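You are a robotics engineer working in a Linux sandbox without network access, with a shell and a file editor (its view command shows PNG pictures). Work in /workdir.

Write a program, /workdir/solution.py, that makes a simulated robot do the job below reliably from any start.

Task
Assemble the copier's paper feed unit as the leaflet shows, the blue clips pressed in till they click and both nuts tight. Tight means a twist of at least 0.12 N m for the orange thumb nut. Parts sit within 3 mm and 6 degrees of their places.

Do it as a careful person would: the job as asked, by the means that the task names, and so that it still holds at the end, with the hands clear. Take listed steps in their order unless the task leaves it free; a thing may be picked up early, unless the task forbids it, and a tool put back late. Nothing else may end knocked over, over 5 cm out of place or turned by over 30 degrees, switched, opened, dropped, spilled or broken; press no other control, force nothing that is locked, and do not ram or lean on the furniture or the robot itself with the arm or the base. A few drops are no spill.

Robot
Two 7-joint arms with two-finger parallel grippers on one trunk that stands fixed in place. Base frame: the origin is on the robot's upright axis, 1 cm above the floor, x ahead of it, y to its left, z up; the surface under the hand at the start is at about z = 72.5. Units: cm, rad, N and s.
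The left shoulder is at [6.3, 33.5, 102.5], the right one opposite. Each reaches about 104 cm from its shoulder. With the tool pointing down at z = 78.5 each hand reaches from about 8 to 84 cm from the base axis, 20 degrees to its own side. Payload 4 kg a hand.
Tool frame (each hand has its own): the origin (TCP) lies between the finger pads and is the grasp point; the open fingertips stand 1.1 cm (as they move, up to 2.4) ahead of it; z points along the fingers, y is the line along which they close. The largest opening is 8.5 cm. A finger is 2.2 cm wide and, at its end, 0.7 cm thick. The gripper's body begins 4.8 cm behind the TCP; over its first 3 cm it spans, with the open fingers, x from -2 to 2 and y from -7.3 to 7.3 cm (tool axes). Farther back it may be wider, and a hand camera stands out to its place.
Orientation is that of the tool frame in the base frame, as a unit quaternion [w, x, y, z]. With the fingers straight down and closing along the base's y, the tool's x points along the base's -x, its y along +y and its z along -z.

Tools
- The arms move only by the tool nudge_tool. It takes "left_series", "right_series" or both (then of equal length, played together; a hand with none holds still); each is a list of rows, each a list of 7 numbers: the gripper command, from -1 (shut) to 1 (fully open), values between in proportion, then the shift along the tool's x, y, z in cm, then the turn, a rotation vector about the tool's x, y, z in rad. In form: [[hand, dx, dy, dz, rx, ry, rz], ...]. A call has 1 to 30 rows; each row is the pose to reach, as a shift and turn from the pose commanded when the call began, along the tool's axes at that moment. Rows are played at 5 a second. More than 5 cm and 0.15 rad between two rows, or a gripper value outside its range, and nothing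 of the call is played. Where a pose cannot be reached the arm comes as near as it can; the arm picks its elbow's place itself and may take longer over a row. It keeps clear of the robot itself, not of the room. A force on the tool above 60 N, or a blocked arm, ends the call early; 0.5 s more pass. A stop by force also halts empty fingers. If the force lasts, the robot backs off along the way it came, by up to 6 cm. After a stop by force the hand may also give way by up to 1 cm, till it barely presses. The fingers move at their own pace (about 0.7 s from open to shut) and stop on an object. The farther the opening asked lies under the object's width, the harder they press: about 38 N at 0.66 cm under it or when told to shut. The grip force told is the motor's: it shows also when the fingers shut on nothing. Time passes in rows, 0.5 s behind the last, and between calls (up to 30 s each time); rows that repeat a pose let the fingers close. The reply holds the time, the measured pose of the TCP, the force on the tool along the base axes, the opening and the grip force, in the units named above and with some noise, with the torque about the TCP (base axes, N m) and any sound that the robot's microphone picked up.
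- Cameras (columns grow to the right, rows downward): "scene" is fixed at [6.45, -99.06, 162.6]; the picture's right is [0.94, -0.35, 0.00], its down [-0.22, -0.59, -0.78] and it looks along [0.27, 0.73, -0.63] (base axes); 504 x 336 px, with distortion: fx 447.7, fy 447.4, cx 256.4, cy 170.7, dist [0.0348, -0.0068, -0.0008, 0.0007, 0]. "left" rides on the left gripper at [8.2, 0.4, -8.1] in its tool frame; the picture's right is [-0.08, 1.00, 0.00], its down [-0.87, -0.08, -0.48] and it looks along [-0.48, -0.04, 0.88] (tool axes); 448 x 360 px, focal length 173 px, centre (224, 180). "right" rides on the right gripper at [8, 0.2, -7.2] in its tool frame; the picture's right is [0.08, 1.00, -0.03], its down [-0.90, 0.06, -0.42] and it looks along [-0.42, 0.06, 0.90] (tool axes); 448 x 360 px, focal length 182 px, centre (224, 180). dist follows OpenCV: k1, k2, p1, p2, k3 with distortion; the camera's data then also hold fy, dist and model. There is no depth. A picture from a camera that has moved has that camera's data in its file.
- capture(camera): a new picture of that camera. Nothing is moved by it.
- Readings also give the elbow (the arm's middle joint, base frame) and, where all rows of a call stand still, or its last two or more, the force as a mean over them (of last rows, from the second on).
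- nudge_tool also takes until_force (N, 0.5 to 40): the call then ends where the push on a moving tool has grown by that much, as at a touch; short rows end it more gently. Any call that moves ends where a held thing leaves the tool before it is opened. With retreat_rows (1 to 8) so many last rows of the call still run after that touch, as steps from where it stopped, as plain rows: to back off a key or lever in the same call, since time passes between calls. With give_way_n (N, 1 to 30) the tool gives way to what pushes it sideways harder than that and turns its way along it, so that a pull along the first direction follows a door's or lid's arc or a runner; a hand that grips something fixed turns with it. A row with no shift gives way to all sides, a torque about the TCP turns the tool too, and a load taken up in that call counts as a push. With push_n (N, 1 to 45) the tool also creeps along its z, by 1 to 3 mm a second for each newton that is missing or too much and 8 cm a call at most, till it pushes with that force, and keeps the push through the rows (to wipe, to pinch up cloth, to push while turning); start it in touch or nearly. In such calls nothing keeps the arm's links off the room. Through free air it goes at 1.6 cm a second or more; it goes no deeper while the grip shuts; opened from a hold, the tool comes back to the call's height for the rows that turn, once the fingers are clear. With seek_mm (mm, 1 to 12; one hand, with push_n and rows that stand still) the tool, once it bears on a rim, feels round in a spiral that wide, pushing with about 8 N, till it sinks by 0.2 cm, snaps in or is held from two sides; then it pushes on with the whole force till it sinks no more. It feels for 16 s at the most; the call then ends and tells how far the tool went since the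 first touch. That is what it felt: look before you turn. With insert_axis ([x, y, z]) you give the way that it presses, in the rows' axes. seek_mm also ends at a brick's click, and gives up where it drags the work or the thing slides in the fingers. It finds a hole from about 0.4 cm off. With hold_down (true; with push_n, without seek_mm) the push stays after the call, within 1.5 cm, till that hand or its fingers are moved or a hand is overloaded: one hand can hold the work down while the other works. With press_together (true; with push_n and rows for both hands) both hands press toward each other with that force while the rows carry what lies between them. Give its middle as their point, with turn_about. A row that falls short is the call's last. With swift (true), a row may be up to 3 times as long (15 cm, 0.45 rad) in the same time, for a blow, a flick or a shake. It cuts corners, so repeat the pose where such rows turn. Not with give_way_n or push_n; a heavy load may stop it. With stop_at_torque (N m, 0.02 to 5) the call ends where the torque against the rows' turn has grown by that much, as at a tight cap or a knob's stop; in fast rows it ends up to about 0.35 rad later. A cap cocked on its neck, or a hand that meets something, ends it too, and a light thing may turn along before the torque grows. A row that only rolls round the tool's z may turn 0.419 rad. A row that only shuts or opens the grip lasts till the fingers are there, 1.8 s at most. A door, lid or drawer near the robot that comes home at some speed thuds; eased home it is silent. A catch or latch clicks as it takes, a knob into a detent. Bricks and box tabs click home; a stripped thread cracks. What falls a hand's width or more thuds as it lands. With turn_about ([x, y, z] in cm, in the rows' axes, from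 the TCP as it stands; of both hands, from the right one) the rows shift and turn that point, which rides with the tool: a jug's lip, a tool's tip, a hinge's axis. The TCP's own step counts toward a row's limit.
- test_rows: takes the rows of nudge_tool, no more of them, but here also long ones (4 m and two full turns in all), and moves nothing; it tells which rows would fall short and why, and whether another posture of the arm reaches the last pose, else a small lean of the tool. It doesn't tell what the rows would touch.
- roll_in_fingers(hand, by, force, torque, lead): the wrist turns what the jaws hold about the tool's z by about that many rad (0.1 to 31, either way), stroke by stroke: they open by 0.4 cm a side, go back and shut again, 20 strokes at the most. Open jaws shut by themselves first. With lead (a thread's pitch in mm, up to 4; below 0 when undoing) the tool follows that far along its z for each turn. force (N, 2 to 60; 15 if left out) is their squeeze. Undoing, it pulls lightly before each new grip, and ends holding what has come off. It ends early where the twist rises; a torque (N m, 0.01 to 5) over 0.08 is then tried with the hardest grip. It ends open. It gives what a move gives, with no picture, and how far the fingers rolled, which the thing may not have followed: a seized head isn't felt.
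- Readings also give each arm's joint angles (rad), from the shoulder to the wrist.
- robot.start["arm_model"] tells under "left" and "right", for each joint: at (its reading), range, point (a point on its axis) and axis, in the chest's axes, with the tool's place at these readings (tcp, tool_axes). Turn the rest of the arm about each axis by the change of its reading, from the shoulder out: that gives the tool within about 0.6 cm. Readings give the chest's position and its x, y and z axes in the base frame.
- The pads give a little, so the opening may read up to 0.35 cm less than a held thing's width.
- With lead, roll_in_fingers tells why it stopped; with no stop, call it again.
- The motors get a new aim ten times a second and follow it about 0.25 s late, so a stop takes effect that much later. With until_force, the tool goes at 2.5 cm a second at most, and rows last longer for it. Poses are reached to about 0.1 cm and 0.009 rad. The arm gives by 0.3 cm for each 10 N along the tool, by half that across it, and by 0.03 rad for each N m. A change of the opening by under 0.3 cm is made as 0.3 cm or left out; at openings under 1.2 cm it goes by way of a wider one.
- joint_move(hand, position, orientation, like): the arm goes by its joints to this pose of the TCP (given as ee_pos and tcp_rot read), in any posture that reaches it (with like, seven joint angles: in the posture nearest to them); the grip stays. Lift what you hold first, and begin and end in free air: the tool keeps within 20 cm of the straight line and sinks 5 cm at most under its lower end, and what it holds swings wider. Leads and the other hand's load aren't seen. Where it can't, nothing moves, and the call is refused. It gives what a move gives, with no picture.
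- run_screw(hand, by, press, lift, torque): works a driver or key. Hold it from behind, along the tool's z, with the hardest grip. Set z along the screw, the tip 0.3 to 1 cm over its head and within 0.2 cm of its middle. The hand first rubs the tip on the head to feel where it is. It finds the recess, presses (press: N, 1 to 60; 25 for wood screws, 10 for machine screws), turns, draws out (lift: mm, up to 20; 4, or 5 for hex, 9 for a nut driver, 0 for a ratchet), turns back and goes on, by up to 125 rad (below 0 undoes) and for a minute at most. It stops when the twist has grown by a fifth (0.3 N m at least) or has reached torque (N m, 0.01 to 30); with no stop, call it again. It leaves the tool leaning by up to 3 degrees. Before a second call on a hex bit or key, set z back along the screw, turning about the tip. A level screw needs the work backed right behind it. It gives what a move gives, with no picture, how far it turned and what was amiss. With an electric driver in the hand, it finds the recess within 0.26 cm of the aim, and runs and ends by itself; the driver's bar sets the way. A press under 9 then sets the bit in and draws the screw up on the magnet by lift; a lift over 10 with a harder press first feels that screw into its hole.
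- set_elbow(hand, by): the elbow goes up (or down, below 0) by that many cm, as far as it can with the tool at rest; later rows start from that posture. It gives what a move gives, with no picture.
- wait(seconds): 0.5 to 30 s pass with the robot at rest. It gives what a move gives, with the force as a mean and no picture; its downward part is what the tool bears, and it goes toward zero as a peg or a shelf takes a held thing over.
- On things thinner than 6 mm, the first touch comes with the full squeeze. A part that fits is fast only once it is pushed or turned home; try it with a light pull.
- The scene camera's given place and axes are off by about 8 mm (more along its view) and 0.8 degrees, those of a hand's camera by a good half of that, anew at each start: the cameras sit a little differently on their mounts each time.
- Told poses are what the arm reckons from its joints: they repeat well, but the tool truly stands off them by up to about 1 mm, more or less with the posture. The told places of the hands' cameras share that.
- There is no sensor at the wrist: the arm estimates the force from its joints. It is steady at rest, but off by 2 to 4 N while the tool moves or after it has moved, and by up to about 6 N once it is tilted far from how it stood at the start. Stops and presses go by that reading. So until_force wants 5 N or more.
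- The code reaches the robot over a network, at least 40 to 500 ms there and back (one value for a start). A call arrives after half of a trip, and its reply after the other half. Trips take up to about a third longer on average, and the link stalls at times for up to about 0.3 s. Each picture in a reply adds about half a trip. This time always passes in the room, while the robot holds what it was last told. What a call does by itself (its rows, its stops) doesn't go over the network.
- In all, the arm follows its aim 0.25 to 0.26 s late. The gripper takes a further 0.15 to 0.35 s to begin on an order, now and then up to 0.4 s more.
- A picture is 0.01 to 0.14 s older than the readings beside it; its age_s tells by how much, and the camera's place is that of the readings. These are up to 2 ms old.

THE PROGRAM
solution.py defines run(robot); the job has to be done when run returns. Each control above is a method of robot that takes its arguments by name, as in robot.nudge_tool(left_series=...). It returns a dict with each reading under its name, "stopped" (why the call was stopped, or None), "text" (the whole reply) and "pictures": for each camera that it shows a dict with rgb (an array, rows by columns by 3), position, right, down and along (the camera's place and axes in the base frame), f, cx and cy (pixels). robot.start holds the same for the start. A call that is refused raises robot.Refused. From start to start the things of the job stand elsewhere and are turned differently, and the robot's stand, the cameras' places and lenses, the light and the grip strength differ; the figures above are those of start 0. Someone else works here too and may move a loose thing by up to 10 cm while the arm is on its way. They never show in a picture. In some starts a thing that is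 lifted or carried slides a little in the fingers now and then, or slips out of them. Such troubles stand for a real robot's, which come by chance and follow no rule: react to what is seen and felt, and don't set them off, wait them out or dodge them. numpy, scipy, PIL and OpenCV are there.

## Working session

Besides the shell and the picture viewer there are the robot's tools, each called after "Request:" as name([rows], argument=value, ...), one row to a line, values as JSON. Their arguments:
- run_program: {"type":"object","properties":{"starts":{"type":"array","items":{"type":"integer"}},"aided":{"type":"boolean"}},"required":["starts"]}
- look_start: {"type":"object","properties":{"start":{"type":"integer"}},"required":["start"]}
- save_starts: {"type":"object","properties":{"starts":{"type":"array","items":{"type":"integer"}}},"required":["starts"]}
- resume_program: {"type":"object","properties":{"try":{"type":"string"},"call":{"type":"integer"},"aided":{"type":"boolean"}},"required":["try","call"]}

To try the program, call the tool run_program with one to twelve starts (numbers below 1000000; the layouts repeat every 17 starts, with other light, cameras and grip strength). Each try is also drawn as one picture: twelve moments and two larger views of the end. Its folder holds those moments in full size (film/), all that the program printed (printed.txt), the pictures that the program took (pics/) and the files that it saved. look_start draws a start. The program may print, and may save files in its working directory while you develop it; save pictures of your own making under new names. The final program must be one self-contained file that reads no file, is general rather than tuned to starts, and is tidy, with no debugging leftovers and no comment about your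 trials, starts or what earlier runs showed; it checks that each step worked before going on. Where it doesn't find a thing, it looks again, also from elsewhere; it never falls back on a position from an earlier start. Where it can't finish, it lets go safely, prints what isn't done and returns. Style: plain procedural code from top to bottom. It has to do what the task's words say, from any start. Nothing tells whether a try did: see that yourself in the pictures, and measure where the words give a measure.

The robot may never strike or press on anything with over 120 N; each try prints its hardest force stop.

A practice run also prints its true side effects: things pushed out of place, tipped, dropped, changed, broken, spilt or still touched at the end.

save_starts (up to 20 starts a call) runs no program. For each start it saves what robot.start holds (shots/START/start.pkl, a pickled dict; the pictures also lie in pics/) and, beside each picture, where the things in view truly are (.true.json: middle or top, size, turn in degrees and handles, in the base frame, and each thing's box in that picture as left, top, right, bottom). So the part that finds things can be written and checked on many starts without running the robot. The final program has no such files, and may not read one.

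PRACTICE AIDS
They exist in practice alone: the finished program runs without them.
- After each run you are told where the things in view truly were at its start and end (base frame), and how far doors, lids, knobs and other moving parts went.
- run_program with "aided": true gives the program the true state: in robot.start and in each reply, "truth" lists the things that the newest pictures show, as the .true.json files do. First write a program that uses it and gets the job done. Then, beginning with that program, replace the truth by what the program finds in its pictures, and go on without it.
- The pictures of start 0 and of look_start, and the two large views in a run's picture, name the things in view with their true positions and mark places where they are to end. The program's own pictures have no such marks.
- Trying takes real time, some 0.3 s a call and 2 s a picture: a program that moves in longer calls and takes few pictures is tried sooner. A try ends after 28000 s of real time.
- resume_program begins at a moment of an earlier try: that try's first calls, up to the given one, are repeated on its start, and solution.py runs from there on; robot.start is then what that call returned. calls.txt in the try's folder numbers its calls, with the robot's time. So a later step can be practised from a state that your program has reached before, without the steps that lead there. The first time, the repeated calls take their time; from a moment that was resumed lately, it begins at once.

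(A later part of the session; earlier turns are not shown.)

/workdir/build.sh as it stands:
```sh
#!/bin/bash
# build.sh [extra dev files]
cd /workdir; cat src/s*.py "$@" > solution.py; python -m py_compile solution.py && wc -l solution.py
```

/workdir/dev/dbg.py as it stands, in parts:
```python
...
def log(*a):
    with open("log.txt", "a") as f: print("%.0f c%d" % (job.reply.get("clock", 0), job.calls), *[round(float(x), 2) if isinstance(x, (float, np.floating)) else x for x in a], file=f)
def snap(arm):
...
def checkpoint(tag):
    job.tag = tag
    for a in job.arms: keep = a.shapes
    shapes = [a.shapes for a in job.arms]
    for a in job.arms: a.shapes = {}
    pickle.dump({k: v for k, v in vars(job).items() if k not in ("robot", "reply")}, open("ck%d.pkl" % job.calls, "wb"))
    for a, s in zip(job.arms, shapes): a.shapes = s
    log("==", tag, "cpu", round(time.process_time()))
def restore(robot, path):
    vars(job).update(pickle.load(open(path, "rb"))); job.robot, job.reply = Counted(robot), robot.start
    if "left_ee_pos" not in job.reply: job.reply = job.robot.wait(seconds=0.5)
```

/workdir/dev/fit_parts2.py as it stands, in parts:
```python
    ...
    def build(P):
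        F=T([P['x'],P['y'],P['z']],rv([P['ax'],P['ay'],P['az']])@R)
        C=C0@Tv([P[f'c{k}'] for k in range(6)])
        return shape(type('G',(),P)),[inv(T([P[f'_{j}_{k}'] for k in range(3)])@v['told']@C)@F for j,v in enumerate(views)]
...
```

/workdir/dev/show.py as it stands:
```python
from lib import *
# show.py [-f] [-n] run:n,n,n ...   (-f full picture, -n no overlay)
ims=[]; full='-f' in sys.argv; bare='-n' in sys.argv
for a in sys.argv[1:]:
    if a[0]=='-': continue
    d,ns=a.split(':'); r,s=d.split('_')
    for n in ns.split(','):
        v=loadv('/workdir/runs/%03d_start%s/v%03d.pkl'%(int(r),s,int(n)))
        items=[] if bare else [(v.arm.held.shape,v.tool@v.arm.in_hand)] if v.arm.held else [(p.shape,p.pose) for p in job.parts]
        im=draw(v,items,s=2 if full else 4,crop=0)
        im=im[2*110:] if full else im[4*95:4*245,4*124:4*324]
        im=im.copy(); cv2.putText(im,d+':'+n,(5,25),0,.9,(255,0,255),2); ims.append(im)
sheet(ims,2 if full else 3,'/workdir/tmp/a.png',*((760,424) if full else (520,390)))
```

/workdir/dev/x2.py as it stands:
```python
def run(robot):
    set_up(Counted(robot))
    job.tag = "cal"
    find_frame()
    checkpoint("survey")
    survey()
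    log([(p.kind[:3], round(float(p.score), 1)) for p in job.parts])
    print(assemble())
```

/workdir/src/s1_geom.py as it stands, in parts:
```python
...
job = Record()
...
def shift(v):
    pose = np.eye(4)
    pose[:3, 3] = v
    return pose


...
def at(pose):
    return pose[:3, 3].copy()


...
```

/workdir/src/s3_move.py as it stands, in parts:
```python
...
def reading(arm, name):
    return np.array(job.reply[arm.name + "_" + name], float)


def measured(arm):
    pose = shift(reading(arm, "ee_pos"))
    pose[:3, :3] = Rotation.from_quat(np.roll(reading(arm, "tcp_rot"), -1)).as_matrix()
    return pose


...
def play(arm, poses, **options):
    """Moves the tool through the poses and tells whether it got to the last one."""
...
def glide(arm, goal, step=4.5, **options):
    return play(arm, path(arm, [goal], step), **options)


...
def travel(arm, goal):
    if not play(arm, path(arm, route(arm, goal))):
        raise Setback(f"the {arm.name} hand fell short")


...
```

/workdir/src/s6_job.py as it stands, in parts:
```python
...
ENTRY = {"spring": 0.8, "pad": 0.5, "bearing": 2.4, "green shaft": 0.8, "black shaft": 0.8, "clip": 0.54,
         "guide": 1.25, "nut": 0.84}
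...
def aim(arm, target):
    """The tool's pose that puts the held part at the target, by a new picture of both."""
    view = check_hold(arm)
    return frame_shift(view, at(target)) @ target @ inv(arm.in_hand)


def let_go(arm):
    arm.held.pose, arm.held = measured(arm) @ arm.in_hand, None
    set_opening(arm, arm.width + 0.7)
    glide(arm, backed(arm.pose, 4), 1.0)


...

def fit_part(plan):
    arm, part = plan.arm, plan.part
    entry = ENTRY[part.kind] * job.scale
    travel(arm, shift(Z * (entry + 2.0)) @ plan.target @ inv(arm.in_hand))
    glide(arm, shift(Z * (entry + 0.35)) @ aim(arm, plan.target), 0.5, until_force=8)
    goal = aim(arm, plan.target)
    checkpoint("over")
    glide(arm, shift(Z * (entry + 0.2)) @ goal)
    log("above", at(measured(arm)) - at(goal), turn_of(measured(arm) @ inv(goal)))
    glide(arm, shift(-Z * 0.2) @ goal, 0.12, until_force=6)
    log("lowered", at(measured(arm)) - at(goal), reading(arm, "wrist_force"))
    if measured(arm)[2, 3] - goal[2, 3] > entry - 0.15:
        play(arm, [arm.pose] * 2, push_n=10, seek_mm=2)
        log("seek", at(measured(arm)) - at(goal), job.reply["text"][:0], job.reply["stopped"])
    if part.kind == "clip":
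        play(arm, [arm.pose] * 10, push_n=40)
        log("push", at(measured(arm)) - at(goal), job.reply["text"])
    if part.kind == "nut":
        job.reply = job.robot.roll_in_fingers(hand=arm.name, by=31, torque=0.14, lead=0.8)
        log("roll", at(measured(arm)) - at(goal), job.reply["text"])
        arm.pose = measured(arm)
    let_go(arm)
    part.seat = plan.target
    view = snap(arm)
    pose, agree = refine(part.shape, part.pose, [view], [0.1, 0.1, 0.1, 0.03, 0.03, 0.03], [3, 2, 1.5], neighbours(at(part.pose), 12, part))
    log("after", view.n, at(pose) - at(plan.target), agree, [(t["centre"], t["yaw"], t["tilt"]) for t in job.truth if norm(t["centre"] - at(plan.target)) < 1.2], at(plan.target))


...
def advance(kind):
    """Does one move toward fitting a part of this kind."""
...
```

View /workdir/tmp/a.png

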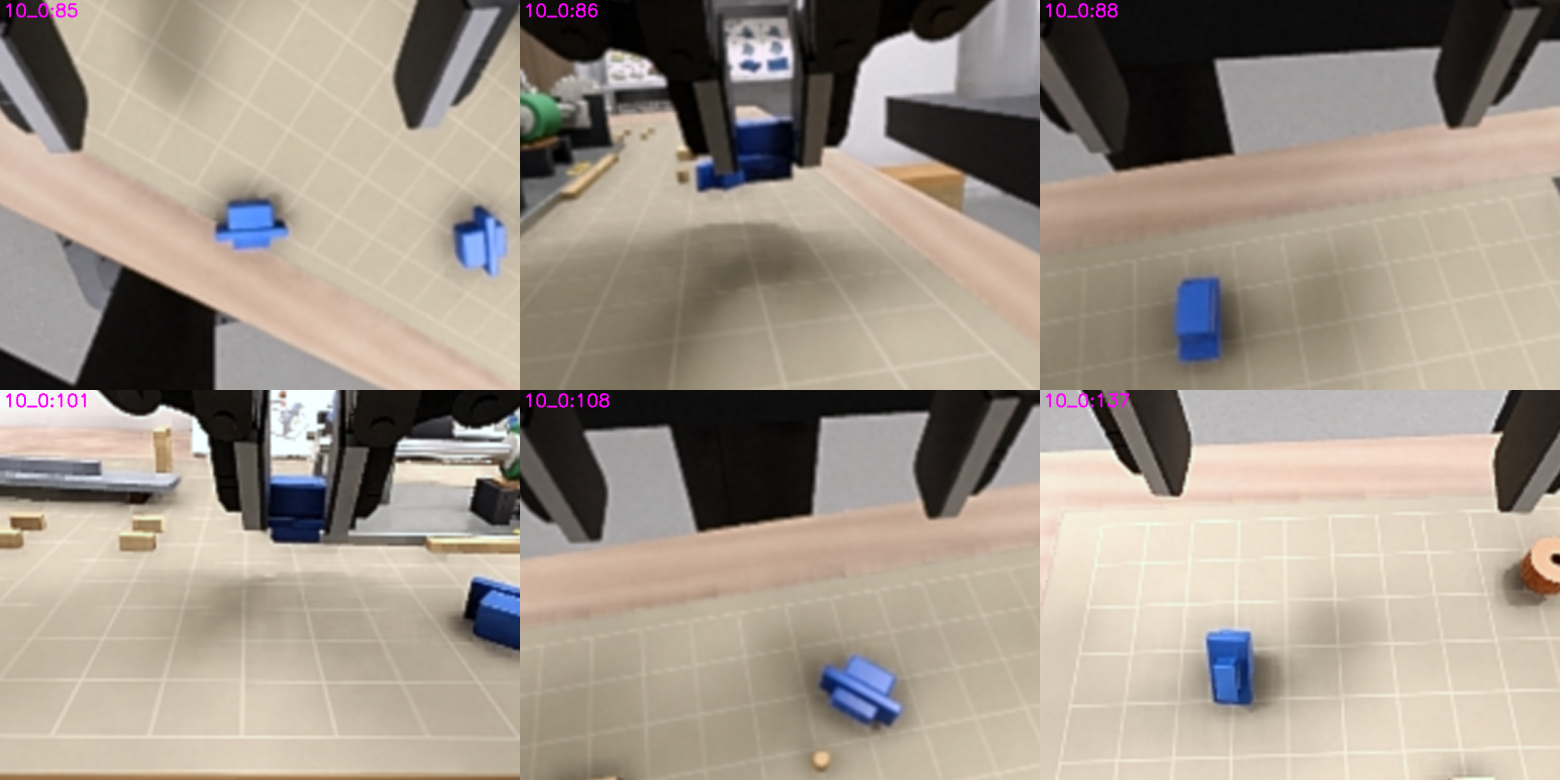

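```bash
cd /workdir
sed -n '450,453p' runs/010_start0/calls.txt | cut -c1-150
python - <<'EOF'
p='/workdir/src/s6_job.py'; t=open(p).read()
a=t.index('def fit_part(plan):'); b=t.index('    let_go(arm)\n    part.seat')
t=t[:a]+'''def feel_in(arm, goal, entry):
    """Lowers the held part to the goal. Where it bears on a rim, it circles under a light push till it sinks in.

    Gives how far it stays above the goal.
    """
    def height():
        return measured(arm)[2, 3] - goal[2, 3]

    glide(arm, shift(Z * (entry + 0.2)) @ goal)
    glide(arm, shift(-Z * 0.3) @ goal, 0.15, until_force=6)
    log("lowered", at(measured(arm)) - at(goal))
    for radius in (0.05, 0.09, 0.13, 0.17, 0.22):
        rim = height()
        if rim < 0.25:
            break
        ring = [shift([radius * np.cos(a), radius * np.sin(a), rim - 0.18]) @ goal for a in np.arange(9) * 0.7]
        play(arm, ring)
        log("ring", radius, at(measured(arm)) - at(goal), reading(arm, "wrist_force"), job.reply.get("heard"))
        if height() < rim - 0.07:
            glide(arm, shift(Z * (rim - 0.2)) @ goal)
            glide(arm, shift(-Z * 0.3) @ goal, 0.15, until_force=6)
            log("lowered", at(measured(arm)) - at(goal))
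    return height()


def fit_part(plan):
    arm, part = plan.arm, plan.part
    entry = ENTRY[part.kind] * job.scale
    travel(arm, shift(Z * (entry + 2.0)) @ plan.target @ inv(arm.in_hand))
    glide(arm, shift(Z * (entry + 0.35)) @ aim(arm, plan.target), 0.5, until_force=8)
    goal = aim(arm, plan.target)
    job.goal = goal
    checkpoint("over")
    feel_in(arm, goal, entry)
    if part.kind == "clip":
        play(arm, [arm.pose] * 10, push_n=40)
        log("push", at(measured(arm)) - at(goal), job.reply.get("heard"))
    if part.kind == "nut":
        for k in range(5):
            job.reply = job.robot.roll_in_fingers(hand=arm.name, by=20, torque=0.14, lead=0.8)
            log("roll", at(measured(arm)) - at(goal), snap(arm).n, [(t["centre"], t["yaw"], t["tilt"]) for t in job.truth if norm(t["centre"] - at(plan.target)) < 1.5])
            if job.reply["stopped"]:
                break
        arm.pose = measured(arm)
'''+t[b:]
open(p,'w').write(t)
EOF
cat > dev/x3.py <<'EOF'
def run(robot):
    restore(robot, "/workdir/runs/010_start0/ck452.pkl")
    for kind in ("guide", "nut"):
        checkpoint(kind)
        advance(kind)
    checkpoint("end")
EOF
./build.sh dev/dbg.py dev/x3.py
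```

```text
450 670.3 s nudge_tool
451 671.7 s nudge_tool
452 671.9 s capture
453 675.2 s nudge_tool
1275 solution.py
```

Request:
resume_program(try="010_start0", call=452, aided=true)

```text
start 0: the program ran to its end; ended at 941 s after 57 calls; force stops 0; side effects: none; picture: runs/011_start0/film.png
truly, at the start (base frame, cm): pad spring middle [42.1, 3.9, 73.7], turned 156.0 degrees; cork separation pad middle [41.3, -5.4, 74.2], turned -84.0 degrees; white bearing middle [34.9, -2.3, 74.0], turned 171.0 degrees; white bearing middle [46.3, 20.3, 74.0], turned -160.0 degrees; white bearing middle [37.6, -9.5, 74.0], turned -149.0 degrees; white bearing middle [38.2, -32.0, 74.0], turned -6.0 degrees; green pick roller shaft middle [57.8, 26.0, 75.8], turned -84.0 degrees; black transport roller shaft middle [63.5, -25.7, 75.8], turned -84.0 degrees; paper guide middle [51.1, 25.0, 74.6], turned -91.0 degrees; blue bearing clip middle [32.9, 12.5, 73.8], turned 41.0 degrees; blue bearing clip middle [38.3, 4.0, 73.8], turned 144.0 degrees; blue bearing clip middle [42.2, -34.9, 73.8], turned -105.0 degrees; orange thumb nut middle [58.5, 5.8, 73.8], turned 35.0 degrees; orange thumb nut middle [40.0, -20.9, 73.8], turned -166.0 degrees; feed unit frame middle [51.5, -0.4, 76.4], turned -84.0 degrees; feed unit job board middle [50.1, -0.6, 74.3], turned -84.0 degrees
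truly, at the end (base frame, cm): white bearing middle [54.9, -9.3, 76.3], turned 96.0 degrees; white bearing middle [48.3, 8.5, 76.3], turned -84.0 degrees; white bearing middle [52.9, 9.1, 76.3], turned -84.0 degrees; white bearing middle [50.2, -9.8, 76.3], turned -84.0 degrees; green pick roller shaft middle [49.3, -1.2, 76.8], turned -84.0 degrees; black transport roller shaft middle [54.0, -0.6, 76.8], turned -84.0 degrees; paper guide middle [51.6, -0.4, 78.9], turned -84.0 degrees; blue bearing clip middle [48.3, 8.5, 78.2], turned 97.0 degrees; blue bearing clip middle [52.9, 9.0, 78.2], turned 96.0 degrees; blue bearing clip middle [50.2, -9.8, 78.2], turned -84.0 degrees; blue bearing clip middle [44.9, -32.3, 74.3], turned -89.0 degrees; orange thumb nut middle [58.6, 5.8, 73.8], turned 35.0 degrees; orange thumb nut middle [52.3, -7.0, 79.5], turned 101.0 degrees; feed unit frame middle [51.6, -0.4, 76.4], turned -84.0 degrees; feed unit job board middle [50.1, -0.6, 74.3], turned -84.0 degrees; feed unit leaflet middle [79.7, 0.0, 85.8], turned -84.0 degrees
```

```bash
cd /workdir; d=$(ls -d runs/* | tail -1); echo $d; cut -c1-170 $d/log.txt; grep roll_ $d/moves.txt | cut -c1-500
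```

```text
runs/011_start0
672 c452 == guide cpu 1
681 c459 inspect guide 119 [-25.265   2.284   1.483] 0 36.15 0.84
681 c460 plan left fit_part 0.37 [0.    0.    2.369] [51.155 24.893 76.886  0.001  0.002 -0.    -4.729] [51.508 -0.471 81.258 -0.    -0.     0.    -4.608]
685 c462 hover 120 [-0.001  0.009 -0.001] 0.93 [26.24]
690 c465 grip 0.4 0.37 [0.045 0.001 0.015] [ 0.4 -0.9  0.6]
694 c468 hold 121 [ 0.012 -0.001 -0.008 -0.     0.01   0.001] [0.89]
694 c468 frame [ 0.028 -0.055  0.012 -0.    -0.    -0.005] [0.929]
695 c470 hold 122 [-0.003 -0.017 -0.032  0.002  0.004  0.005] [0.839]
695 c470 frame [ 0.016 -0.045 -0.003 -0.002 -0.001 -0.004] [0.865]
695 c470 == over cpu 2
700 c472 lowered [ 0.085 -0.05   0.061]
703 c475 after 123 [ 0.05  -0.12   0.042] 0.89 [([51.6, -0.5, 78.9], -84.0, 0)] [51.508 -0.471 78.889]
703 c475 == nut cpu 2
712 c482 inspect nut 125 [ 19.224 -13.538   0.914] 0 3.07 0.74
712 c483 plan right fit_part 1.92 [0.    0.    2.242] [ 40.019 -21.006  76.19    0.003  -0.011   0.     -4.696] [52.195 -7.037 81.685 -0.    -0.     0.    -4.608]
716 c485 hover 126 [-0.006 -0.029 -0.   ] 0.65 [2.74]
722 c488 grip 1.88 1.92 [-0.035  0.012 -0.05 ] [-0.3  0.3 -0.8]
725 c491 hold 127 [ 0.008 -0.002  0.035 -0.001  0.017  0.   ] [0.964]
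725 c491 frame [ 0.039 -0.039 -0.008 -0.    -0.    -0.001] [0.961]
727 c493 hold 128 [-0.021  0.003  0.031 -0.001  0.006  0.   ] [0.949]
727 c493 frame [ 0.024 -0.008 -0.005 -0.    -0.    -0.001] [0.956]
727 c493 == over cpu 3
730 c495 lowered [ 0.031 -0.013  0.533]
732 c496 ring 0.05 [ 0.051 -0.013  0.513] [-1.7 -0.4  3.3] None
734 c497 ring 0.09 [ 0.041 -0.013  0.513] [-1.1 -0.5  3.9] None
737 c498 ring 0.13 [ 0.051 -0.013  0.503] [-2.1  0.6  5.6] None
739 c499 ring 0.17 [ 0.041 -0.013  0.493] [-1.8  0.8  5.2] None
742 c500 ring 0.22 [ 0.051 -0.013  0.483] [-3.5  0.6  7. ] None
803 c502 roll [ 0.131 -0.003  0.393] 129 [([52.3, -7.0, 79.8], 118.0, 0)]
875 c504 roll [0.081 0.027 0.303] 130 [([52.3, -7.0, 79.6], -62.0, 0)]
937 c506 roll [0.121 0.007 0.293] 131 [([52.3, -7.0, 79.5], 101.0, 0)]
940 c509 after 132 [ 0.173 -0.035  0.262] 0.62 [([52.3, -7.0, 79.5], 101.0, 0)] [52.195 -7.037 79.442]
940 c509 == end cpu 3
501 803.1 r roll_ 0 {'hand': 'right', 'by': 20, 'torque': 0.14, 'lead': 0.8} [6.66 0.15 9.16] F [0.8, -0.8, -0.1] w 2.79 0.1 {'fingers rolled': 14.137, 'strokes': 6}
503 875.4 r roll_ 0 {'hand': 'right', 'by': 20, 'torque': 0.14, 'lead': 0.8} [6.63 0.1  9.07] F [1.6, -0.7, -1.2] w 2.79 0.1 {'fingers rolled': 15.708, 'strokes': 6}
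505 937.4 r roll_ 0 {'hand': 'right', 'by': 20, 'torque': 0.14, 'lead': 0.8} [6.65 0.14 9.06] F [0.2, -1.7, 0.7] w 2.79 0.0 {'stopped': 'the twist at the wrist rose to the torque asked for', 'fingers rolled': 9.652, 'strokes': 6}
```

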